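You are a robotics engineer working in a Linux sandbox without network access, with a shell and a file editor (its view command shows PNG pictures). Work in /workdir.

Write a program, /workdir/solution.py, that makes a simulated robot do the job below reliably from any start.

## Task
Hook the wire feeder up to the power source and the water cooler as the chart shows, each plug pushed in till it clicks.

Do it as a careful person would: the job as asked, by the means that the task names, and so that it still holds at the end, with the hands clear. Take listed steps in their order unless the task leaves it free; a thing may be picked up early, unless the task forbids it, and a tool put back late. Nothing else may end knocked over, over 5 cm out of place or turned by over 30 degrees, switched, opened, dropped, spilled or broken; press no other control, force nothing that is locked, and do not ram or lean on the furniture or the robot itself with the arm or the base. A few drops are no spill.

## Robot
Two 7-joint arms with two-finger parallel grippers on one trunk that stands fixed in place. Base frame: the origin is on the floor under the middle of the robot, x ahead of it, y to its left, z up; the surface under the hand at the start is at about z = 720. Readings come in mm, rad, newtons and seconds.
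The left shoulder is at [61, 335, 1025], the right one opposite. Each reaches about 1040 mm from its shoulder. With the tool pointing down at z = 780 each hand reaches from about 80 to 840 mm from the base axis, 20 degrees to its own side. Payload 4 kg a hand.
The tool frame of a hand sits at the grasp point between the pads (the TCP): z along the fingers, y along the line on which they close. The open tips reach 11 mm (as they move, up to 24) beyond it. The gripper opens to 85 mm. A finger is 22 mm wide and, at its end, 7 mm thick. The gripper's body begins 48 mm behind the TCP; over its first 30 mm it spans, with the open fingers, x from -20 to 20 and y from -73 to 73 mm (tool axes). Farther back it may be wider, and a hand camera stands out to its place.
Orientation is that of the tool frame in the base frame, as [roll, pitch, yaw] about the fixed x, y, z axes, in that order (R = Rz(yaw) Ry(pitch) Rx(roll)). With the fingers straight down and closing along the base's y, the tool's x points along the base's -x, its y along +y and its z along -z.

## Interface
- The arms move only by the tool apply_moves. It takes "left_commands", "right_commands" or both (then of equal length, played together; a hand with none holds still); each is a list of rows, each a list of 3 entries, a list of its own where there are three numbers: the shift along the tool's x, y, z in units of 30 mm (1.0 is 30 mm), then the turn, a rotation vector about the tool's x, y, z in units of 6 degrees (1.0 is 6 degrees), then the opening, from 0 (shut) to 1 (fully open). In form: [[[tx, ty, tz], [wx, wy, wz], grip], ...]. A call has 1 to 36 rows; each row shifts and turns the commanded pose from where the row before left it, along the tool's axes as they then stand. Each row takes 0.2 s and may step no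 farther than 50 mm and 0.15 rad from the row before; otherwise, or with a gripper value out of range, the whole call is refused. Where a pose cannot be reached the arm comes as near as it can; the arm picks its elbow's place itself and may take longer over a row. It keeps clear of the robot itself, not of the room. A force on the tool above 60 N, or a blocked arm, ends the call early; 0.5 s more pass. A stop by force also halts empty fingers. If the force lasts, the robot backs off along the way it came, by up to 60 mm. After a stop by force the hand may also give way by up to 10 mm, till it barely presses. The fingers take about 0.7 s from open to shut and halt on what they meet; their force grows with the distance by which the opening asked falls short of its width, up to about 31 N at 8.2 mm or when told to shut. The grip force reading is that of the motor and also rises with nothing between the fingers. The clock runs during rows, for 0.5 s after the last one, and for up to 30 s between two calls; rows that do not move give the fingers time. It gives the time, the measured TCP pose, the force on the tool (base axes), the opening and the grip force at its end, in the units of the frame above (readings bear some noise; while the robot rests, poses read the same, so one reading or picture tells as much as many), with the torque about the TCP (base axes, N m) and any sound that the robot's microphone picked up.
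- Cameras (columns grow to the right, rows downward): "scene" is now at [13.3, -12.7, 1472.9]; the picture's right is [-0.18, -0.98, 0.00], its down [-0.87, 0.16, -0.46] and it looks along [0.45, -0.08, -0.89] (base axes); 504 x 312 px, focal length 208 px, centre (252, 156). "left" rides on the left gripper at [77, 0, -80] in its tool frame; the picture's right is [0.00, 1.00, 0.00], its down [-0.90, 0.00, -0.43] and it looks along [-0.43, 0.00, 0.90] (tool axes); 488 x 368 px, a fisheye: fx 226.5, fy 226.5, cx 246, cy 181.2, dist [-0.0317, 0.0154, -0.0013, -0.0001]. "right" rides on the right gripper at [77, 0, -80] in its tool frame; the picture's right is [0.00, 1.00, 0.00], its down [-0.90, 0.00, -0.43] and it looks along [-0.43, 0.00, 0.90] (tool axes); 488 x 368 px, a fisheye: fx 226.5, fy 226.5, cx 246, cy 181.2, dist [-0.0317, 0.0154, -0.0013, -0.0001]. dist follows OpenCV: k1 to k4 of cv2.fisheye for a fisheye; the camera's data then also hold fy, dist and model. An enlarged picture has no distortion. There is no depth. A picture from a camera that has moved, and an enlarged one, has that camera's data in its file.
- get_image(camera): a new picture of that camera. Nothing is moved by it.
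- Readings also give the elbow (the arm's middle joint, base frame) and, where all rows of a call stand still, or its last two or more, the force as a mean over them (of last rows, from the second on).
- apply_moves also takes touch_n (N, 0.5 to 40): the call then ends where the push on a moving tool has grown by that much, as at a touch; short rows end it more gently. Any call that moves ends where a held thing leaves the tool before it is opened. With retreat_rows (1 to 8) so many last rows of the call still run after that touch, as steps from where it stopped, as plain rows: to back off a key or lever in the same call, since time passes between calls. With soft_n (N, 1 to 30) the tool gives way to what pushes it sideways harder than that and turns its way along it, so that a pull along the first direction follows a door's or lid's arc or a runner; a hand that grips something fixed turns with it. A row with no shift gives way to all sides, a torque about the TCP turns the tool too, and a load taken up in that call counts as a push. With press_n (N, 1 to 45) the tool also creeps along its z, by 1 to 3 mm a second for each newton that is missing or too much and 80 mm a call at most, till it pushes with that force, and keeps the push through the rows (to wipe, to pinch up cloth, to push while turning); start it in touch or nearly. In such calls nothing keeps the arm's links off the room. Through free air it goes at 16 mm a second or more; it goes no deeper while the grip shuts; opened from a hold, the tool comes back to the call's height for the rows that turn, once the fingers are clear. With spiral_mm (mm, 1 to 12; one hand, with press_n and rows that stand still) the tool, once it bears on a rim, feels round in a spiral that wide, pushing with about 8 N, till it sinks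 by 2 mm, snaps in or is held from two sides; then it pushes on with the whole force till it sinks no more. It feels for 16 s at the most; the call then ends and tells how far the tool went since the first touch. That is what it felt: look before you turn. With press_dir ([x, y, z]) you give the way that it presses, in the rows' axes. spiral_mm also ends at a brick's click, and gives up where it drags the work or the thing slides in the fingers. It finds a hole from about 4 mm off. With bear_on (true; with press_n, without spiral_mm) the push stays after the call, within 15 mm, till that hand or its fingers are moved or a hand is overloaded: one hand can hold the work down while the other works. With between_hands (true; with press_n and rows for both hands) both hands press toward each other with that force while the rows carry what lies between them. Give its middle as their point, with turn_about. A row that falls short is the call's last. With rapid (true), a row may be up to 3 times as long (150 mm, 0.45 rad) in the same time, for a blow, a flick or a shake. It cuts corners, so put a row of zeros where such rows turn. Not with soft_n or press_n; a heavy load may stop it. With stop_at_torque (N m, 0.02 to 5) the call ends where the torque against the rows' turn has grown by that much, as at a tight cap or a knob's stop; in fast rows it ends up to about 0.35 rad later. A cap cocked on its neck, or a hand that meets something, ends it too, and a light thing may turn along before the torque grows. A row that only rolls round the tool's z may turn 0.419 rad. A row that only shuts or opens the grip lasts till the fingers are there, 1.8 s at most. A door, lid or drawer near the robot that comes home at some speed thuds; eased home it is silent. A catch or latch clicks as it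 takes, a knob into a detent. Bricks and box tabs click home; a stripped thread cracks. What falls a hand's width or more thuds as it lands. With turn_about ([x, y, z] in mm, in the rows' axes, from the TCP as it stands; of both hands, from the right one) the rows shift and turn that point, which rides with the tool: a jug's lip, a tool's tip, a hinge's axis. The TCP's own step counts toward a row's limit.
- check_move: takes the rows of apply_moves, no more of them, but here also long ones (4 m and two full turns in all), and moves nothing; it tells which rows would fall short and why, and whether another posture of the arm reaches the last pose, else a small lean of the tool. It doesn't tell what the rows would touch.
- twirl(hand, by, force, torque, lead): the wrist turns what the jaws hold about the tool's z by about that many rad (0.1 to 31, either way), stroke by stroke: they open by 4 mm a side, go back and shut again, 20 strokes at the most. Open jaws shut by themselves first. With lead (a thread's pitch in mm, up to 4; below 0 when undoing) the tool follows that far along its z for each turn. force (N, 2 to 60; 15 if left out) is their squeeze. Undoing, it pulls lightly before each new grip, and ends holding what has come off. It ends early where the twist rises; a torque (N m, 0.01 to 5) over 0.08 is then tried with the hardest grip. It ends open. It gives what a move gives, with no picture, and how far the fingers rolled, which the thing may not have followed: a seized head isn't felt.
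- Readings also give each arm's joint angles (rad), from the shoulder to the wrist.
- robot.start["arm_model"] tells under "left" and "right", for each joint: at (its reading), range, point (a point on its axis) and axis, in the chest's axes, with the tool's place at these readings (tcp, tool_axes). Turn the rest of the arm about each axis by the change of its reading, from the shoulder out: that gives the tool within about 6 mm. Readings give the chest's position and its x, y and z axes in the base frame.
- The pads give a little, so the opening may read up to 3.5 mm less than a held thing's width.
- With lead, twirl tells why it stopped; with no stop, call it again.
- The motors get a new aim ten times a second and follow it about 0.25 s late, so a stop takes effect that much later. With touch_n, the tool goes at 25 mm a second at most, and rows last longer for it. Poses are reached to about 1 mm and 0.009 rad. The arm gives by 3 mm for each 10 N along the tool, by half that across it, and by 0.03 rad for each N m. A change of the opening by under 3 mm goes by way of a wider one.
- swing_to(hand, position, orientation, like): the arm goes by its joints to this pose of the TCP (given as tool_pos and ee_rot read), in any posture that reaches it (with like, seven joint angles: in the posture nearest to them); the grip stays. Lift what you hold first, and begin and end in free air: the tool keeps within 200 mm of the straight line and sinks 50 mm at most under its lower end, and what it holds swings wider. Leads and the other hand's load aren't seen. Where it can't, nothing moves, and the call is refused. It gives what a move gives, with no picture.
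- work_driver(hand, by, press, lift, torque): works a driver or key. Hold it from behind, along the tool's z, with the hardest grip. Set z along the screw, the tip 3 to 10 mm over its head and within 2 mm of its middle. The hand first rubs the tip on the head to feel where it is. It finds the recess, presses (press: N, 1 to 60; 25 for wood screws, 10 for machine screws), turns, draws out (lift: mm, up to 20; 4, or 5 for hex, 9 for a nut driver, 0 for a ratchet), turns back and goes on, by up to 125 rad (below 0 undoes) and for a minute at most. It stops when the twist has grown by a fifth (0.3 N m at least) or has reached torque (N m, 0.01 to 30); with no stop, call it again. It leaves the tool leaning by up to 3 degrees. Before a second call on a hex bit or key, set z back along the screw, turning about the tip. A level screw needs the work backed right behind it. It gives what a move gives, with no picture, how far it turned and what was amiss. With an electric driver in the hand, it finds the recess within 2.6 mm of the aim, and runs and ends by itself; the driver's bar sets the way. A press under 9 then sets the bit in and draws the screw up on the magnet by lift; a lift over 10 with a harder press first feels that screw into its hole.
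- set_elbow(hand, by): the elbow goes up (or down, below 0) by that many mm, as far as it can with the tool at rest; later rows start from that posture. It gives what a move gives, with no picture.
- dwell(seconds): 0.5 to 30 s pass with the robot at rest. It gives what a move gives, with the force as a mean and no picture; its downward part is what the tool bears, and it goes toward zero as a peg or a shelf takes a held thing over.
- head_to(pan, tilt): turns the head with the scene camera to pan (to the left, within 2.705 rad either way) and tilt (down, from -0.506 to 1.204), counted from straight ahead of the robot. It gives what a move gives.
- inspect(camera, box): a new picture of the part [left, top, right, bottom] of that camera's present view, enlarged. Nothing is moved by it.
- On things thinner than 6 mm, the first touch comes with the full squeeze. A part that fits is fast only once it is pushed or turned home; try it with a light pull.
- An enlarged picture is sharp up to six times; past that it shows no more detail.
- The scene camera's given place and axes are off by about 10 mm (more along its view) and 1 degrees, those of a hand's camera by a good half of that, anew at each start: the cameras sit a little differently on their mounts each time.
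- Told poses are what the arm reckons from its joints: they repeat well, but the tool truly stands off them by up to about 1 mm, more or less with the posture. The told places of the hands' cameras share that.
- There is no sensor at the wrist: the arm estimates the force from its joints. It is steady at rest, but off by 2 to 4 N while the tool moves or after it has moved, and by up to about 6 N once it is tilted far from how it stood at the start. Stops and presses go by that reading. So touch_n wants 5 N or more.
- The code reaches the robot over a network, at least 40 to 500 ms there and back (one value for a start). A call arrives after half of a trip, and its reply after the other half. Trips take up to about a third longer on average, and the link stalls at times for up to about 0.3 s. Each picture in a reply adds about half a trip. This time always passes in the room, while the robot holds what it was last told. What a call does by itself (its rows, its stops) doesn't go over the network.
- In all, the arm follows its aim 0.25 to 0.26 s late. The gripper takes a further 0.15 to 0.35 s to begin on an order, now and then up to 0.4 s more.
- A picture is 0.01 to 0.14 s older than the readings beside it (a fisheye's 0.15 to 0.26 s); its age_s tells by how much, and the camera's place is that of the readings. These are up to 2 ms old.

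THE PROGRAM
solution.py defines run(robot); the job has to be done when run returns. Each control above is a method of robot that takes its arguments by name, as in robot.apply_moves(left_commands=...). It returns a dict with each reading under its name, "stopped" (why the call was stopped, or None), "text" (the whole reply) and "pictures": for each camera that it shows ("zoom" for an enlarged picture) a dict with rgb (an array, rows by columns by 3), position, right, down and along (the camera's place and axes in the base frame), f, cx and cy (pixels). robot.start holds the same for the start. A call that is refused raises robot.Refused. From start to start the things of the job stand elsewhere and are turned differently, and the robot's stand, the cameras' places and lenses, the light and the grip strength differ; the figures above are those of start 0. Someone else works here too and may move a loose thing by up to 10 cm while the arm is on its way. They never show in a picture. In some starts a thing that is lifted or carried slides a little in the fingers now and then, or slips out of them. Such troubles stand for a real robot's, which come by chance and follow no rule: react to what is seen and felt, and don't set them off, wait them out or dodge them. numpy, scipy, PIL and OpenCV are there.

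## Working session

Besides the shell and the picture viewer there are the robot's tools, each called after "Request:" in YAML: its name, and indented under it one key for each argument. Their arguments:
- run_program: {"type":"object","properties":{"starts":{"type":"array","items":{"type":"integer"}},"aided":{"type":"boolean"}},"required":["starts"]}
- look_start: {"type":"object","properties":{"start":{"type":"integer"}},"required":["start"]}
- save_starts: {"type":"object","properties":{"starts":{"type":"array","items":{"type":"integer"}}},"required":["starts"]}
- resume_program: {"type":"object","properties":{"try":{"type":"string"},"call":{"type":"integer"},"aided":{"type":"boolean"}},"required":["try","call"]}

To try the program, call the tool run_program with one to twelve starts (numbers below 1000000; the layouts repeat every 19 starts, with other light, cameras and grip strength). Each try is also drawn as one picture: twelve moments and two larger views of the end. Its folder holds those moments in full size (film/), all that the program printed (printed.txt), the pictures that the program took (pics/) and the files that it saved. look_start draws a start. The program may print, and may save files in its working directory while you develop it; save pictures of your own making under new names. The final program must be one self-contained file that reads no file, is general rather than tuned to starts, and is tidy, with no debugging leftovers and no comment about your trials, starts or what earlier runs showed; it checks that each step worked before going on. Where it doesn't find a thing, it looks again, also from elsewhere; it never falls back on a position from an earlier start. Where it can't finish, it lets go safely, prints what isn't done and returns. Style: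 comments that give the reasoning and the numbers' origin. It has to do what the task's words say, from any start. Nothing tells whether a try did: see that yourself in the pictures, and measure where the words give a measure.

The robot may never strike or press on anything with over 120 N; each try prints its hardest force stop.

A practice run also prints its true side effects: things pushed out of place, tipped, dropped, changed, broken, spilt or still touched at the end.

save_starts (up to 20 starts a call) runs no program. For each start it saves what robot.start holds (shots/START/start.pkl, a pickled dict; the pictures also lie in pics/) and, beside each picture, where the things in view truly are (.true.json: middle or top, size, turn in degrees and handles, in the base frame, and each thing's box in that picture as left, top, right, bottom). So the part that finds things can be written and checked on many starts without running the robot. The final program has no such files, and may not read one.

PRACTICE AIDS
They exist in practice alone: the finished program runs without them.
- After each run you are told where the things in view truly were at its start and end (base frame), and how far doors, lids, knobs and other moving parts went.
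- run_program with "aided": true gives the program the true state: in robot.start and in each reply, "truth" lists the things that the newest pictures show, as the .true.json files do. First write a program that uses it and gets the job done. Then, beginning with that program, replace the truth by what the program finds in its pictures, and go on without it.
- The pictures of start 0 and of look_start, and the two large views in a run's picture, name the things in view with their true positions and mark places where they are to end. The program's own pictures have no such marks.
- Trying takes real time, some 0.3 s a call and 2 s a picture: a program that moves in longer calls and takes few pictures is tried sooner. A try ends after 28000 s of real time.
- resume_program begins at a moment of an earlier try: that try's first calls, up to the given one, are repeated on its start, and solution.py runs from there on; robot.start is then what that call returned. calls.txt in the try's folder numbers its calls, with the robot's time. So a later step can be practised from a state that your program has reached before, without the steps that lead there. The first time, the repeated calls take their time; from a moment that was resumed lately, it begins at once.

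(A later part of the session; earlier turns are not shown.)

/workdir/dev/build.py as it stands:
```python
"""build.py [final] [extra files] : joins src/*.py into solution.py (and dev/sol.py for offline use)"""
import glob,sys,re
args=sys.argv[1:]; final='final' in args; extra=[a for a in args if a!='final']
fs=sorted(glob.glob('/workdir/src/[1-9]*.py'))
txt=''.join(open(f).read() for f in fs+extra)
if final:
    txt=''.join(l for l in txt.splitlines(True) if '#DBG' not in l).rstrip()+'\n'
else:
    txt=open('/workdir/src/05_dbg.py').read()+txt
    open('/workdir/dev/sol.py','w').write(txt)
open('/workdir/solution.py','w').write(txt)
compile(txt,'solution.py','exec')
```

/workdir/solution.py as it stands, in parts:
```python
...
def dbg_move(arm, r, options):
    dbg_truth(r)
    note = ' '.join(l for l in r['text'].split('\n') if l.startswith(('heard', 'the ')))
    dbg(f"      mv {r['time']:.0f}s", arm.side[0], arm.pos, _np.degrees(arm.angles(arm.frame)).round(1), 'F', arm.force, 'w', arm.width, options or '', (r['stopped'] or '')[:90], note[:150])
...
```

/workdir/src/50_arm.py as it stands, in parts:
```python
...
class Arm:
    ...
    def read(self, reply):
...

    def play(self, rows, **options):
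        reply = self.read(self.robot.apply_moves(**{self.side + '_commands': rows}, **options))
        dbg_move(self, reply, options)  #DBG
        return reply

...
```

```bash
cd /workdir && for r in 031_start2005 031_start26; do echo $r; grep -A5 "'press_n': 3," runs/$r/log.txt | grep " mv " | cut -c1-88; done | head -70; grep -h -o "heard.*" runs/031_*/log.txt | cut -c1-60 | sort | uniq -c; echo; grep -h -i "home" runs/031_start2005/log.txt | head -5; for r in runs/028_* runs/031_*; do echo $r; grep -i "home" $r/log.txt | awk '{printf "%s | ", $0}' | sed 's/  */ /g' | cut -c1-900; echo; done; grep -c TROUBLE runs/031_*/log.txt
```

```text
031_start2005
      mv 121s l [534.4  61.  785.8] [-0.   5.   0.2] F [-3.2  1.1  0.7] w 20.3 {'press_n
      mv 122s l [534.4  61.  785.9] [-0.   5.   0.2] F [ 1.1 -0.5  1.1] w 29.2   
      mv 125s l [529.8  61.2 849.6] [0.  5.4 0.2] F [-0.4  0.5  1.9] w 29.2   
      mv 126s l [538.4  60.3 849.5] [-0.   0.3 -0.3] F [ 0.6 -1.4 -2.1] w 29.2   
      mv 169s l [541.9 215.8 786.2] [-0.3  3.1  0.5] F [-2.7  0.3  1.1] w 21.6 {'press_n
      mv 170s l [543.8 215.7 787.1] [-0.3  3.6  0.5] F [ 0.2  1.1 -0.3] w 30.8   
      mv 172s l [540.2 215.  850.2] [-0.3  3.6  0.5] F [ 1.2 -0.1 -1. ] w 30.8   
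      mv 173s l [537.7 215.4 850.6] [ 0.1  0.1 -0. ] F [ 0.7 -0.3 -0.8] w 30.8   
      mv 215s l [541.6  -9.1 785.2] [0.1 5.6 0.1] F [-3.9  1.1  2.5] w 22.0 {'press_n': 
      mv 217s l [541.6  -9.  785.3] [0.1 5.5 0.1] F [ 1.2 -0.2  0.7] w 31.1   
      mv 219s l [537.3  -8.7 850.2] [0.1 6.1 0.1] F [ 0.9 -0.8  0.8] w 31.1   
      mv 220s l [539.4  -9.5 850.3] [0.1 0.5 0. ] F [ 1.3  0.3 -0.5] w 31.1   
      mv 261s l [542.8 295.5 785.4] [0.1 4.3 0.4] F [-2.9 -0.1 -0.5] w 22.0 {'press_n': 
      mv 262s l [544.7 295.6 786.5] [0.1 4.8 0.4] F [-0.5 -0.4  0.3] w 31.1   
      mv 264s l [540.3 295.5 850.1] [0.1 4.8 0.4] F [ 0.  -2.   0.8] w 31.1   
      mv 265s l [537.4 295.7 849.4] [ 0.2 -0.1 -0.2] F [ 1.6 -0.2 -0.7] w 31.1   
      mv 312s r [ 546.3 -149.5  787.3] [ 0.1  3.5 -0.3] F [-3.5 -1.6 -1.6] w 18.4 {'pres
      mv 314s r [ 546.6 -149.5  788.3] [ 0.1  4.  -0.3] F [ 0.8 -1.7  0.2] w 27.2   
      mv 315s r [ 541.9 -149.7  850.1] [ 0.1  4.  -0.3] F [ 1.1 -0.3 -0.1] w 27.2   
      mv 316s r [ 537.4 -148.5  850.1] [ 0.2 -0.3  0.1] F [ 2.5 -1.7  0.4] w 27.2   
      mv 369s r [ 544.5 -303.8  785.9] [ 0.2  2.2 -4.1] F [-3.8 -1.7 -0.6] w 18.4 {'pres
      mv 370s r [ 544.5 -303.8  785.9] [ 0.2  2.2 -4.1] F [ 1.6 -2.   0. ] w 27.2   
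      mv 372s r [ 543.  -298.7  850.4] [ 0.2  2.7 -4.1] F [ 3.4 -1.8 -1.4] w 27.2   
      mv 373s r [ 540.7 -302.6  850.5] [-0.   0.7  0.2] F [ 2.5 -0.6  0.6] w 27.2   
      mv 374s r [ 538.2 -304.1  850.4] [ 0.1  0.1 -0.3] F [ 2.6 -1.7  0.3] w 27.2   
      mv 414s r [542.5 -79.9 786.8] [ 0.2  5.2 -0.2] F [-3.3 -1.5  1.9] w 18.4 {'press_n
      mv 415s r [542.3 -79.8 786.7] [ 0.2  5.2 -0.2] F [ 0.9 -0.9 -0.1] w 27.2   
      mv 417s r [537.3 -79.7 849.6] [ 0.2  5.6 -0.2] F [ 1.5 -1.8 -0.5] w 27.2   
      mv 418s r [539.2 -77.8 850.8] [ 0.3  0.4 -0.1] F [ 1.7 -2.1 -0.8] w 27.2   
      mv 460s r [ 542.9 -384.9  787.4] [0.1 2.5 0.1] F [-2.9  0.1 -2.3] w 18.4 {'press_n
      mv 461s r [ 545.  -385.   789.4] [0.1 3.  0.1] F [ 1.7 -1.5  0.6] w 27.2   
      mv 463s r [ 542.1 -385.2  850.2] [0.1 3.1 0.1] F [ 0.6 -1.4 -0.6] w 27.2   
      mv 464s r [ 538.8 -383.5  850.1] [ 0.1 -0.   0.1] F [ 2.6 -1.2 -0.6] w 27.2   
031_start26
      mv 126s l [692.5 110.  784.9] [-0.2  3.2  1. ] F [-2.7 -0.7 -0.8] w 20.4 {'press_n
      mv 128s l [693.6 110.  786.1] [-0.2  3.8  1. ] F [-1.4  0.3  1.5] w 29.2   
      mv 130s l [689.7 108.9 849.9] [-0.3  3.7  1. ] F [0.8 0.4 0.1] w 29.2   
      mv 131s l [688.7 109.7 849.8] [ 0.3 -0.3  0.1] F [-0.7 -0.2  1.4] w 29.2   
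      mv 172s l [694.2 265.  784.5] [-0.4  2.6  0.7] F [-2.9 -0.4 -3.7] w 21.6 {'press_n
      mv 174s l [694.4 265.1 784.8] [-0.4  2.5  0.6] F [-0.2 -1.2  0.8] w 30.4   
      mv 176s l [692.3 264.6 852. ] [-0.4  3.   0.6] F [-0.1  0.1 -0.2] w 30.4   
      mv 177s l [687.8 265.1 851.9] [ 0.   0.7 -0.2] F [ 0.1  0.9 -0.7] w 30.4   
      mv 178s l [688.  265.9 849.4] [-0.  -0.4  0.3] F [0.  0.6 1.8] w 30.4   
      mv 222s l [683.8  39.5 785.7] [ 0.5  5.9 -0.2] F [-2.6 -0.3 -2.8] w 22.4 {'press_n
      mv 224s l [685.6  39.2 787.9] [ 1.1  6.4 -0.2] F [ 0.2 -0.5  0.9] w 31.2   
      mv 225s l [677.7  39.  849.5] [ 1.   6.4 -0.2] F [ 0.4 -0.8 -1.3] w 31.6   
      mv 226s l [687.6  39.7 849. ] [-0.2 -0.1 -0.3] F [-1.1 -0.1  0.9] w 31.2   
      mv 268s l [693.8 345.2 784.1] [-0.6  4.1  0.2] F [-3.9 -0.6 -0.5] w 22.0 {'press_n
      mv 270s l [694.1 345.4 785.1] [-0.6  4.6  0.2] F [-0.3 -0.6  0.8] w 31.2   
      mv 272s l [688.9 344.9 850.3] [-0.6  4.6  0.2] F [-0.6 -0.4 -0.7] w 31.2   
      mv 272s l [688.1 346.  850.8] [-0.1 -0.2  0.2] F [1.5 0.  1.5] w 31.2   
      mv 349s r [686.1 -99.9 786. ] [ 0.   3.3 -0.7] F [-3.4 -0.1 -2.3] w 18.4 {'press_n
      mv 350s r [687.3 -99.9 787.4] [ 0.   3.8 -0.7] F [0.  0.6 0.1] w 27.2   
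      mv 352s r [682.7 -99.  850.1] [ 0.   3.8 -0.7] F [ 1.1  0.2 -1.2] w 27.2   
      mv 353s r [689.2 -98.8 849.8] [ 0.5 -0.2  0.2] F [-0.7 -0.6  1.4] w 27.2   
      mv 392s r [ 676.1 -255.5  786.4] [ 0.2 15.5 -0. ] F [-2.9 -0.7 -1.4] w 18.4 {'pres
      mv 394s r [ 677.8 -255.4  787. ] [ 0.2 16.   0. ] F [-0.2  0.6 -0.2] w 27.6   
      mv 396s r [ 658.8 -256.5  850. ] [ 0.2 16.   0. ] F [-0.6  0.2 -1.6] w 27.6   
      mv 397s r [ 690.2 -254.1  849.4] [ 0.2 -0.1  0.4] F [ 0.8  1.1 -0.2] w 27.6   
      mv 437s r [696.2 -30.1 786.5] [ 0.4  5.3 -0.2] F [-3.6 -1.6 -2.1] w 18.4 {'press_n
      mv 439s r [696.2 -30.1 786.6] [ 0.3  5.2 -0.2] F [ 0.4  0.4 -1.1] w 27.2   
      mv 440s r [691.6 -29.2 850.3] [ 0.4  5.7 -0.1] F [ 1.2  0.3 -0.8] w 27.2   
      mv 441s r [690.7 -28.1 850.6] [0.3 0.5 0. ] F [ 0.9  0.3 -0.1] w 27.2   
      mv 487s r [ 693.5 -335.   786.8] [ 0.1  1.2 -0.2] F [-2.1  0.5 -1.7] w 18.4 {'pres
      mv 488s r [ 694.6 -335.2  787.3] [ 0.1  1.7 -0.2] F [0.4 0.9 0. ] w 27.2   
      mv 490s r [ 692.6 -334.9  850.5] [ 0.1  1.7 -0.2] F [ 1.6 -0.2 -1.4] w 27.2   
      mv 491s r [ 689.9 -333.9  849.9] [ 0.1 -0.3  0.3] F [1.5 1.1 1.4] w 27.2   
     32 heard: snap

runs/028_start2005

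runs/028_start2013

runs/031_start2005

runs/031_start2013

runs/031_start2017

runs/031_start26

runs/031_start2005/log.txt:0
runs/031_start2013/log.txt:0
runs/031_start2017/log.txt:0
runs/031_start26/log.txt:0
```

```bash
cd /workdir && awk '/mv 33[0-9]s/{p=1} /mv 375s|mv 37[6-9]s/{p=0} p' runs/031_start2005/log.txt | grep -v "   found" | cut -c1-210 | tail -42; grep -n "dbg" src/80_act.py | cut -c1-170
```

```text
      mv 330s r [ 507.4 -308.4  815.6] [-9.   5.7 -0.2] F [ 0.5 -1.4  0.7] w 34.0   
      mv 334s r [ 514.9 -309.6  746.1] [-9.1  5.8 -0.2] F [ 1.5 -1.6  2.6] w 34.0 {'touch_n': 8}  
      mv 336s r [ 514.7 -309.5  746.1] [-9.1  5.8 -0.2] F [ 2.8 -2.   2.3] w 19.6   
   way out [-0.  0. -0.]
      mv 339s r [ 503.5 -304.4  786.4] [0.1 5.1 0.1] F [ 1.  -1.7 -1.2] w 19.6 {'touch_n': 12}  
      view 57
   held red 0.9 [-1.62  2.1   0.78] -0.32 ERR [-1.4  1.7  0.4  0.6  0.4]
      mv 341s r [ 524.4 -306.5  785. ] [0.5 5.2 0.1] F [ 1.  -2.  -0.6] w 19.6   
      mv 343s r [ 530.2 -305.6  786.6] [1.  5.3 0.2] F [ 1.8  0.8 -0.6] w 19.6 {'touch_n': 7} stopped in row 8 (right hand): the force on the tool changed by as much as was asked; the  
   depth 0.72
      mv 360s r [ 543.8 -303.8  786.9] [ 0.1  2.8 -4.1] F [ 0.4 -0.4 -1.1] w 18.4 {'press_n': 18, 'press_dir': [-0.995563882235425, -0.015514082592815831, 0.09280015964227623], 'spiral_mm': 5} stopped in row 12
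      mv 363s r [ 544.1 -303.8  787. ] [ 0.2  1.8 -4.3] F [-17.3  -2.2   5.5] w 18.4 {'press_n': 18, 'press_dir': [-0.9987990434398623, 0.002325497707521733, 0.048939379685775455]}  
      mv 366s r [ 544.7 -303.8  786.2] [ 0.2  1.4 -4.3] F [-22.8  -1.7   6.9] w 18.4 {'press_n': 23, 'press_dir': [-0.9994856661621355, 0.00020923884988030428, 0.032068042589715136]}  
      mv 369s r [ 544.5 -303.8  785.9] [ 0.2  2.2 -4.1] F [-3.8 -1.7 -0.6] w 18.4 {'press_n': 3, 'press_dir': [-0.9996851382741684, -0.0003122114969073273, 0.02509037340770434]}  
   depth 14.12 True
      mv 370s r [ 544.5 -303.8  785.9] [ 0.2  2.2 -4.1] F [ 1.6 -2.   0. ] w 27.2   
      mv 372s r [ 543.  -298.7  850.4] [ 0.2  2.7 -4.1] F [ 3.4 -1.8 -1.4] w 27.2   
      mv 373s r [ 540.7 -302.6  850.5] [-0.   0.7  0.2] F [ 2.5 -0.6  0.6] w 27.2   
      mv 374s r [ 538.2 -304.1  850.4] [ 0.1  0.1 -0.3] F [ 2.6 -1.7  0.3] w 27.2   
      view 58
   gap water cooler red 0.42 0.91 ERR [-1.8  1.8  0.4  0.1  0. ]
39:        dbg('   held', self.colour, seen.score, (seen.middle - before.middle) @ before.frame, np.degrees(seen.rise - before.rise), dbg_err(seen))  #DBG
82:    dbg('   close', plug.colour, seen.score, filled, seen.middle, np.degrees([seen.yaw, seen.rise]), dbg_err(seen))  #DBG
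87:    dbg('   grasp', grasp.pos, np.degrees(arm.angles(grasp.frame)), grasp.opening, grasp.cost, len(grasps))  #DBG
110:    dbg('   way out', out)  #DBG
156:        dbg('   depth', hold.depth_in(machine))  #DBG
161:        dbg('   depth', hold.depth_in(machine), arm.heard_click)  #DBG
199:    dbg('   gap', machine.name, colour, gap, best.score, dbg_err(best))  #DBG
219:    dbg('   cable grasp', grasp.pos, np.degrees(arm.angles(grasp.frame)), grasp.opening, grasp.cost)  #DBG
```

```bash
cd /workdir && python3 - <<'EOF'
import glob,re,numpy as np
for pre in ('028','031'):
    g=[];s=[]
    for f in glob.glob(f'runs/{pre}_*/log.txt'):
        for l in open(f):
            m=re.match(r'\s+gap [a-z]+ [a-z]+ [a-z]+ (\S+) (\S+)',l)
            if m: g.append(float(m[1])); s.append(float(m[2]))
    g=np.array(g); print(pre,len(g),'gap mean %.2f sd %.2f max %.2f'%(g.mean(),g.std(),g.max()),'top',np.sort(g)[-6:],'score min',min(s))
EOF
python3 - <<'EOF'
p='/workdir/src/50_arm.py'
t=open(p).read()
print(t[t.index('    def play'):][:260])
EOF
```

```text
028 32 gap mean -0.19 sd 0.45 max 1.05 top [0.24 0.35 0.37 0.48 0.56 1.05] score min 0.86
031 64 gap mean 0.32 sd 0.47 max 1.59 top [0.99 1.08 1.22 1.43 1.44 1.59] score min 0.85
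    def play(self, rows, **options):
        reply = self.read(self.robot.apply_moves(**{self.side + '_commands': rows}, **options))
        dbg_move(self, reply, options)  #DBG
        return reply

    def move(self, *poses, step=30.0, **options):
        ""
```

```bash
cd /workdir && python3 - <<'EOF'
p='/workdir/src/50_arm.py'
t=open(p).read()
old='''    def play(self, rows, **options):
        reply = self.read(self.robot.apply_moves(**{self.side + '_commands': rows}, **options))
        dbg_move(self, reply, options)  #DBG
        return reply
'''
new='''    def play(self, rows, **options):
        return self.read(self.robot.apply_moves(**{self.side + '_commands': rows}, **options))
    def play(self, rows, **options):  #DBG
        reply = self.read(self.robot.apply_moves(**{self.side + '_commands': rows}, **options))  #DBG
        dbg_move(self, reply, options)  #DBG
        return reply  #DBG
'''
assert old in t
open(p,'w').write(t.replace(old,new))
EOF
python3 dev/build.py final && diff final_cc86.py solution.py; md5sum solution.py; awk 'length>120' solution.py | wc -l; grep -n -i "dbg\|truth\|open(" solution.py; ls dev; grep -l -i "inject\|fault\|slip" dev/*.py
```

```text
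615,616c615
<         reply = self.read(self.robot.apply_moves(**{self.side + '_commands': rows}, **options))
<         return reply
---
>         return self.read(self.robot.apply_moves(**{self.side + '_commands': rows}, **options))
1137,1138c1136,1141
<     about 28 N on it slides in the fingers."""
<     for force in (18, 23):
---
>     about 28 N on it slides in the fingers.
> 
>     The push is then eased off.  The commanded pose stands about 0.5 mm ahead for each newton, and
>     the opened fingers would otherwise follow it against the panel.
>     """
>     for force in (18, 23, 3):
3d25f34dd2ebe9dbf0204a31c6f354f4  solution.py
0
anom.py
base.py
build.py
cal0.py
collect.py
final_021.py
geo.py
inject.py
inject2.py
jumps.py
layouts.py
lg.sh
m_chart.py
m_lay.py
m_shots.py
mont.py
p_cols.py
posture.py
resume26.py
show.sh
sol.py
sol_old.py
t_bench.py
t_black.py
t_blue.py
t_col.py
t_cols.py
t_find.py
t_found.py
t_held.py
t_maps.py
t_merit.py
t_out.py
t_room.py
t_shots.py
t_tr.py
t_woven.py
ut.py
vw.py
dev/final_021.py
dev/inject.py
dev/inject2.py
dev/sol.py
dev/sol_old.py
dev/t_col.py
dev/t_cols.py
dev/t_merit.py
dev/t_woven.py
```

Request:
run_program:
  starts: [3000,3001,3002,3003,3004,3005,3006,3007,3008,3009]

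```text
start 3000: the program ran to its end; ended at 482 s after 256 calls; force stops 0; side effects: none; picture: runs/032_start3000/film.png
truly, at the start (base frame, mm): black power lead middle [326.0, 187.0, 725.0]; black power lead plug middle [465.0, 330.0, 731.0], turned -94.0 degrees; black power lead plug middle [444.0, 26.0, 731.0], turned -94.0 degrees; yellow control lead middle [358.0, 167.0, 724.0]; yellow control lead plug middle [440.0, 244.0, 730.0], turned -90.0 degrees; yellow control lead plug middle [440.0, 89.0, 730.0], turned -90.0 degrees; blue hose middle [347.0, -221.0, 724.0]; blue hose plug middle [503.0, -346.0, 729.0], turned -79.0 degrees; blue hose plug middle [445.0, -47.0, 729.0], turned -79.0 degrees; red hose middle [414.0, -201.0, 725.0]; red hose plug middle [509.0, -262.0, 729.0], turned -79.0 degrees; red hose plug middle [480.0, -110.0, 729.0], turned -79.0 degrees; hook-up chart middle [737.0, 5.0, 960.0], turned -89.0 degrees
truly, at the end (base frame, mm): black power lead middle [417.0, 193.0, 745.0]; black power lead plug middle [544.0, 345.0, 769.0], turned -90.0 degrees; black power lead plug middle [544.0, 40.0, 769.0], turned -90.0 degrees; yellow control lead middle [462.0, 187.0, 760.0]; yellow control lead plug middle [544.0, 265.0, 770.0], turned -90.0 degrees; yellow control lead plug middle [544.0, 110.0, 769.0], turned -90.0 degrees; blue hose middle [418.0, -183.0, 742.0]; blue hose plug middle [544.0, -335.0, 769.0], turned -90.0 degrees; blue hose plug middle [544.0, -30.0, 770.0], turned -90.0 degrees; red hose middle [462.0, -177.0, 763.0]; red hose plug middle [544.0, -255.0, 770.0], turned -90.0 degrees; red hose plug middle [544.0, -100.0, 770.0], turned -90.0 degrees
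All eight plugs are clicked in.

start 3001: the program ran to its end; ended at 480 s after 256 calls; force stops 0; side effects: none; picture: runs/032_start3001/film.png
truly, at the start (base frame, mm): black power lead middle [353.0, 196.0, 725.0]; black power lead plug middle [437.0, 362.0, 731.0], turned -72.0 degrees; black power lead plug middle [530.0, 72.0, 731.0], turned -73.0 degrees; yellow control lead middle [403.0, 183.0, 724.0]; yellow control lead plug middle [451.0, 285.0, 730.0], turned -69.0 degrees; yellow control lead plug middle [508.0, 141.0, 730.0], turned -69.0 degrees; blue hose middle [277.0, -89.0, 723.0]; blue hose plug middle [393.0, -252.0, 729.0], turned -95.0 degrees; blue hose plug middle [419.0, 52.0, 729.0], turned -95.0 degrees; red hose middle [383.0, -105.0, 725.0]; red hose plug middle [477.0, -168.0, 729.0], turned -81.0 degrees; red hose plug middle [451.0, -15.0, 729.0], turned -81.0 degrees; hook-up chart middle [739.0, 54.0, 960.0], turned -88.0 degrees
truly, at the end (base frame, mm): black power lead middle [416.0, 261.0, 744.0]; black power lead plug middle [544.0, 395.0, 769.0], turned -90.0 degrees; black power lead plug middle [544.0, 90.0, 769.0], turned -90.0 degrees; yellow control lead middle [462.0, 237.0, 761.0]; yellow control lead plug middle [544.0, 315.0, 770.0], turned -90.0 degrees; yellow control lead plug middle [544.0, 160.0, 769.0], turned -90.0 degrees; blue hose middle [418.0, -132.0, 741.0]; blue hose plug middle [544.0, -285.0, 769.0], turned -90.0 degrees; blue hose plug middle [544.0, 20.0, 769.0], turned -90.0 degrees; red hose middle [462.0, -127.0, 762.0]; red hose plug middle [544.0, -205.0, 769.0], turned -90.0 degrees; red hose plug middle [544.0, -50.0, 769.0], turned -90.0 degrees
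All eight plugs are clicked in.

start 3002: the program ran to its end; ended at 465 s after 254 calls; force stops 0; side effects: none; picture: runs/032_start3002/film.png
truly, at the start (base frame, mm): black power lead middle [282.0, 126.0, 724.0]; black power lead plug middle [391.0, 294.0, 731.0], turned -82.0 degrees; black power lead plug middle [431.0, -8.0, 731.0], turned -82.0 degrees; yellow control lead middle [321.0, 89.0, 724.0]; yellow control lead plug middle [370.0, 191.0, 730.0], turned -69.0 degrees; yellow control lead plug middle [426.0, 46.0, 730.0], turned -69.0 degrees; blue hose middle [317.0, -218.0, 724.0]; blue hose plug middle [423.0, -388.0, 729.0], turned -99.0 degrees; blue hose plug middle [468.0, -86.0, 729.0], turned -99.0 degrees; red hose middle [357.0, -219.0, 725.0]; red hose plug middle [427.0, -307.0, 729.0], turned -98.0 degrees; red hose plug middle [450.0, -154.0, 729.0], turned -98.0 degrees; hook-up chart middle [722.0, -36.0, 960.0], turned -91.0 degrees
truly, at the end (base frame, mm): black power lead middle [417.0, 142.0, 745.0]; black power lead plug middle [544.0, 295.0, 769.0], turned -90.0 degrees; black power lead plug middle [544.0, -10.0, 769.0], turned -89.0 degrees; yellow control lead middle [462.0, 138.0, 761.0]; yellow control lead plug middle [544.0, 215.0, 769.0], turned -90.0 degrees; yellow control lead plug middle [544.0, 60.0, 770.0], turned -90.0 degrees; blue hose middle [418.0, -233.0, 742.0]; blue hose plug middle [544.0, -385.0, 769.0], turned -90.0 degrees; blue hose plug middle [544.0, -80.0, 769.0], turned -90.0 degrees; red hose middle [463.0, -227.0, 763.0]; red hose plug middle [544.0, -305.0, 769.0], turned -89.0 degrees; red hose plug middle [544.0, -150.0, 769.0], turned -90.0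 degrees
All eight plugs are clicked in.

start 3003: the program ran to its end; ended at 451 s after 257 calls; force stops 0; side effects: none; picture: runs/032_start3003/film.png
truly, at the start (base frame, mm): black power lead middle [401.0, 228.0, 725.0]; black power lead plug middle [518.0, 390.0, 731.0], turned -85.0 degrees; black power lead plug middle [543.0, 86.0, 731.0], turned -85.0 degrees; yellow control lead middle [461.0, 255.0, 724.0]; yellow control lead plug middle [563.0, 303.0, 730.0], turned -108.0 degrees; yellow control lead plug middle [514.0, 156.0, 730.0], turned -108.0 degrees; blue hose middle [409.0, -173.0, 724.0]; blue hose plug middle [560.0, -304.0, 729.0], turned -81.0 degrees; blue hose plug middle [514.0, -2.0, 729.0], turned -81.0 degrees; red hose middle [421.0, -123.0, 725.0]; red hose plug middle [498.0, -205.0, 729.0], turned -94.0 degrees; red hose plug middle [508.0, -51.0, 729.0], turned -94.0 degrees; hook-up chart middle [764.0, 37.0, 960.0], turned -89.0 degrees
truly, at the end (base frame, mm): black power lead middle [467.0, 242.0, 745.0]; black power lead plug middle [594.0, 395.0, 769.0], turned -90.0 degrees; black power lead plug middle [594.0, 90.0, 769.0], turned -90.0 degrees; yellow control lead middle [512.0, 237.0, 761.0]; yellow control lead plug middle [594.0, 315.0, 770.0], turned -90.0 degrees; yellow control lead plug middle [594.0, 160.0, 769.0], turned -90.0 degrees; blue hose middle [468.0, -133.0, 741.0]; blue hose plug middle [594.0, -285.0, 769.0], turned -90.0 degrees; blue hose plug middle [594.0, 20.0, 769.0], turned -90.0 degrees; red hose middle [513.0, -127.0, 762.0]; red hose plug middle [594.0, -205.0, 769.0], turned -90.0 degrees; red hose plug middle [594.0, -50.0, 769.0], turned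 -90.0 degrees
All eight plugs are clicked in.

start 3004: the program ran to its end; ended at 527 s after 253 calls; force stops 0; side effects: none; picture: runs/032_start3004/film.png
truly, at the start (base frame, mm): black power lead middle [312.0, 54.0, 723.0]; black power lead plug middle [417.0, 224.0, 731.0], turned -82.0 degrees; black power lead plug middle [463.0, -78.0, 731.0], turned -81.0 degrees; yellow control lead middle [440.0, 139.0, 724.0]; yellow control lead plug middle [531.0, 205.0, 730.0], turned -98.0 degrees; yellow control lead plug middle [511.0, 52.0, 730.0], turned -98.0 degrees; blue hose middle [344.0, -248.0, 724.0]; blue hose plug middle [415.0, -435.0, 729.0], turned -110.0 degrees; blue hose plug middle [517.0, -148.0, 729.0], turned -110.0 degrees; red hose middle [415.0, -286.0, 725.0]; red hose plug middle [489.0, -371.0, 729.0], turned -95.0 degrees; red hose plug middle [503.0, -216.0, 729.0], turned -95.0 degrees; hook-up chart middle [773.0, -70.0, 960.0], turned -93.0 degrees
truly, at the end (base frame, mm): black power lead middle [467.0, 92.0, 747.0]; black power lead plug middle [594.0, 245.0, 770.0], turned -90.0 degrees; black power lead plug middle [594.0, -60.0, 770.0], turned -90.0 degrees; yellow control lead middle [512.0, 87.0, 764.0]; yellow control lead plug middle [594.0, 165.0, 770.0], turned -90.0 degrees; yellow control lead plug middle [594.0, 10.0, 771.0], turned -90.0 degrees; blue hose middle [468.0, -282.0, 743.0]; blue hose plug middle [595.0, -435.0, 770.0], turned -90.0 degrees; blue hose plug middle [594.0, -130.0, 769.0], turned -90.0 degrees; red hose middle [513.0, -277.0, 765.0]; red hose plug middle [595.0, -355.0, 770.0], turned -90.0 degrees; red hose plug middle [595.0, -200.0, 770.0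], turned -90.0 degrees
All eight plugs are clicked in.

start 3005: the program ran to its end; ended at 476 s after 258 calls; force stops 0; side effects: none; picture: runs/032_start3005/film.png
truly, at the start (base frame, mm): black power lead middle [522.0, 203.0, 727.0]; black power lead plug middle [657.0, 348.0, 731.0], turned -93.0 degrees; black power lead plug middle [647.0, 44.0, 731.0], turned -93.0 degrees; yellow control lead middle [518.0, 153.0, 724.0]; yellow control lead plug middle [558.0, 256.0, 730.0], turned -65.0 degrees; yellow control lead plug middle [625.0, 127.0, 730.0], turned -59.0 degrees; blue hose middle [492.0, -111.0, 724.0]; blue hose plug middle [553.0, -302.0, 729.0], turned -113.0 degrees; blue hose plug middle [670.0, -20.0, 729.0], turned -113.0 degrees; red hose middle [480.0, -135.0, 725.0]; red hose plug middle [552.0, -222.0, 729.0], turned -97.0 degrees; red hose plug middle [571.0, -68.0, 729.0], turned -97.0 degrees
truly, at the end (base frame, mm): black power lead middle [567.0, 192.0, 747.0]; black power lead plug middle [694.0, 345.0, 770.0], turned -90.0 degrees; black power lead plug middle [694.0, 40.0, 770.0], turned -90.0 degrees; yellow control lead middle [612.0, 188.0, 762.0]; yellow control lead plug middle [694.0, 265.0, 770.0], turned -90.0 degrees; yellow control lead plug middle [694.0, 110.0, 770.0], turned -90.0 degrees; blue hose middle [567.0, -183.0, 745.0]; blue hose plug middle [695.0, -334.0, 770.0], turned -90.0 degrees; blue hose plug middle [694.0, -30.0, 769.0], turned -90.0 degrees; red hose middle [612.0, -177.0, 764.0]; red hose plug middle [695.0, -255.0, 770.0], turned -90.0 degrees; red hose plug middle [694.0, -100.0, 770.0], turned -90.0 degrees
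All eight plugs are clicked in.

start 3006: the program ran to its end; ended at 545 s after 256 calls; force stops 0; side effects: none; picture: runs/032_start3006/film.png
truly, at the start (base frame, mm): black power lead middle [409.0, 239.0, 725.0]; black power lead plug middle [529.0, 399.0, 731.0], turned -87.0 degrees; black power lead plug middle [548.0, 95.0, 731.0], turned -87.0 degrees; yellow control lead middle [496.0, 253.0, 724.0]; yellow control lead plug middle [555.0, 349.0, 730.0], turned -75.0 degrees; yellow control lead plug middle [595.0, 199.0, 730.0], turned -75.0 degrees; blue hose middle [371.0, -96.0, 722.0]; blue hose plug middle [492.0, -255.0, 729.0], turned -93.0 degrees; blue hose plug middle [508.0, 49.0, 729.0], turned -93.0 degrees; red hose middle [509.0, -96.0, 725.0]; red hose plug middle [587.0, -178.0, 729.0], turned -93.0 degrees; red hose plug middle [595.0, -23.0, 729.0], turned -93.0 degrees; hook-up chart middle [842.0, 45.0, 960.0], turned -93.0 degrees
truly, at the end (base frame, mm): black power lead middle [517.0, 243.0, 746.0]; black power lead plug middle [644.0, 395.0, 770.0], turned -90.0 degrees; black power lead plug middle [644.0, 90.0, 770.0], turned -90.0 degrees; yellow control lead middle [562.0, 237.0, 761.0]; yellow control lead plug middle [644.0, 315.0, 770.0], turned -90.0 degrees; yellow control lead plug middle [644.0, 160.0, 770.0], turned -90.0 degrees; blue hose middle [518.0, -133.0, 743.0]; blue hose plug middle [644.0, -285.0, 769.0], turned -90.0 degrees; blue hose plug middle [644.0, 20.0, 770.0], turned -90.0 degrees; red hose middle [562.0, -127.0, 764.0]; red hose plug middle [644.0, -205.0, 770.0], turned -90.0 degrees; red hose plug middle [644.0, -50.0, 770.0], turned -90.0 degrees
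All eight plugs are clicked in.

start 3007: the program ran to its end; ended at 477 s after 257 calls; force stops 0; side effects: none; picture: runs/032_start3007/film.png
truly, at the start (base frame, mm): black power lead middle [373.0, 246.0, 724.0]; black power lead plug middle [534.0, 365.0, 731.0], turned -103.0 degrees; black power lead plug middle [465.0, 68.0, 731.0], turned -103.0 degrees; yellow control lead middle [511.0, 168.0, 724.0]; yellow control lead plug middle [597.0, 241.0, 730.0], turned -93.0 degrees; yellow control lead plug middle [589.0, 86.0, 730.0], turned -93.0 degrees; blue hose middle [458.0, -171.0, 724.0]; blue hose plug middle [624.0, -284.0, 729.0], turned -75.0 degrees; blue hose plug middle [543.0, 10.0, 729.0], turned -75.0 degrees; red hose middle [515.0, -105.0, 725.0]; red hose plug middle [589.0, -191.0, 729.0], turned -96.0 degrees; red hose plug middle [605.0, -36.0, 729.0], turned -96.0 degrees; hook-up chart middle [831.0, 47.0, 960.0], turned -89.0 degrees
truly, at the end (base frame, mm): black power lead middle [517.0, 242.0, 746.0]; black power lead plug middle [644.0, 395.0, 770.0], turned -90.0 degrees; black power lead plug middle [644.0, 90.0, 770.0], turned -90.0 degrees; yellow control lead middle [562.0, 237.0, 764.0]; yellow control lead plug middle [644.0, 315.0, 769.0], turned -90.0 degrees; yellow control lead plug middle [644.0, 160.0, 770.0], turned -90.0 degrees; blue hose middle [518.0, -133.0, 744.0]; blue hose plug middle [644.0, -285.0, 770.0], turned -90.0 degrees; blue hose plug middle [644.0, 20.0, 770.0], turned -90.0 degrees; red hose middle [562.0, -127.0, 765.0]; red hose plug middle [644.0, -205.0, 770.0], turned -89.0 degrees; red hose plug middle [644.0, -50.0, 770.0], turned -90.0 degrees
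All eight plugs are clicked in.

start 3008: the program ran to its end; ended at 568 s after 278 calls; force stops 0; side effects: none; picture: runs/032_start3008/film.png
truly, at the start (base frame, mm): black power lead middle [345.0, 167.0, 725.0]; black power lead plug middle [465.0, 327.0, 731.0], turned -87.0 degrees; black power lead plug middle [484.0, 23.0, 731.0], turned -86.0 degrees; yellow control lead middle [396.0, 203.0, 724.0]; yellow control lead plug middle [504.0, 234.0, 730.0], turned -117.0 degrees; yellow control lead plug middle [434.0, 96.0, 730.0], turned -117.0 degrees; blue hose middle [443.0, -145.0, 724.0]; blue hose plug middle [572.0, -290.0, 729.0], turned -91.0 degrees; blue hose plug middle [576.0, 15.0, 729.0], turned -90.0 degrees; red hose middle [497.0, -102.0, 725.0]; red hose plug middle [583.0, -175.0, 729.0], turned -87.0 degrees; red hose plug middle [574.0, -21.0, 729.0], turned -87.0 degrees; hook-up chart middle [781.0, 23.0, 960.0], turned -93.0 degrees
truly, at the end (base frame, mm): black power lead middle [467.0, 192.0, 747.0]; black power lead plug middle [594.0, 345.0, 770.0], turned -90.0 degrees; black power lead plug middle [594.0, 40.0, 770.0], turned -90.0 degrees; yellow control lead middle [512.0, 187.0, 762.0]; yellow control lead plug middle [594.0, 265.0, 770.0], turned -90.0 degrees; yellow control lead plug middle [594.0, 110.0, 770.0], turned -90.0 degrees; blue hose middle [467.0, -191.0, 743.0]; blue hose plug middle [594.0, -335.0, 770.0], turned -90.0 degrees; blue hose plug middle [594.0, -30.0, 770.0], turned -90.0 degrees; red hose middle [512.0, -177.0, 767.0]; red hose plug middle [594.0, -255.0, 769.0], turned -89.0 degrees; red hose plug middle [594.0, -100.0, 770.0], turned -90.0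 degrees
All eight plugs are clicked in.

start 3009: the program ran to its end; ended at 706 s after 311 calls; force stops 0; side effects: none; picture: runs/032_start3009/film.png
truly, at the start (base frame, mm): black power lead middle [440.0, 181.0, 725.0]; black power lead plug middle [579.0, 325.0, 731.0], turned -93.0 degrees; black power lead plug middle [561.0, 21.0, 731.0], turned -93.0 degrees; yellow control lead middle [541.0, 86.0, 724.0]; yellow control lead plug middle [587.0, 184.0, 730.0], turned -65.0 degrees; yellow control lead plug middle [651.0, 43.0, 730.0], turned -65.0 degrees; blue hose middle [469.0, -130.0, 724.0]; blue hose plug middle [542.0, -310.0, 729.0], turned -106.0 degrees; blue hose plug middle [645.0, -29.0, 729.0], turned -108.0 degrees; red hose middle [613.0, -128.0, 725.0]; red hose plug middle [578.0, -229.0, 729.0], turned -155.0 degrees; red hose plug middle [701.0, -186.0, 729.0], turned -170.0 degrees
truly, at the end (base frame, mm): black power lead middle [567.0, 192.0, 746.0]; black power lead plug middle [694.0, 345.0, 770.0], turned -90.0 degrees; black power lead plug middle [694.0, 40.0, 769.0], turned -89.0 degrees; yellow control lead middle [612.0, 195.0, 764.0]; yellow control lead plug middle [694.0, 265.0, 770.0], turned -90.0 degrees; yellow control lead plug middle [694.0, 110.0, 770.0], turned -90.0 degrees; blue hose middle [569.0, -185.0, 744.0]; blue hose plug middle [695.0, -335.0, 770.0], turned -90.0 degrees; blue hose plug middle [694.0, -30.0, 770.0], turned -90.0 degrees; red hose middle [615.0, -175.0, 766.0]; red hose plug middle [694.0, -255.0, 770.0], turned -89.0 degrees; red hose plug middle [695.0, -100.0, 770.0], turned -90.0 degrees
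All eight plugs are clicked in.
```

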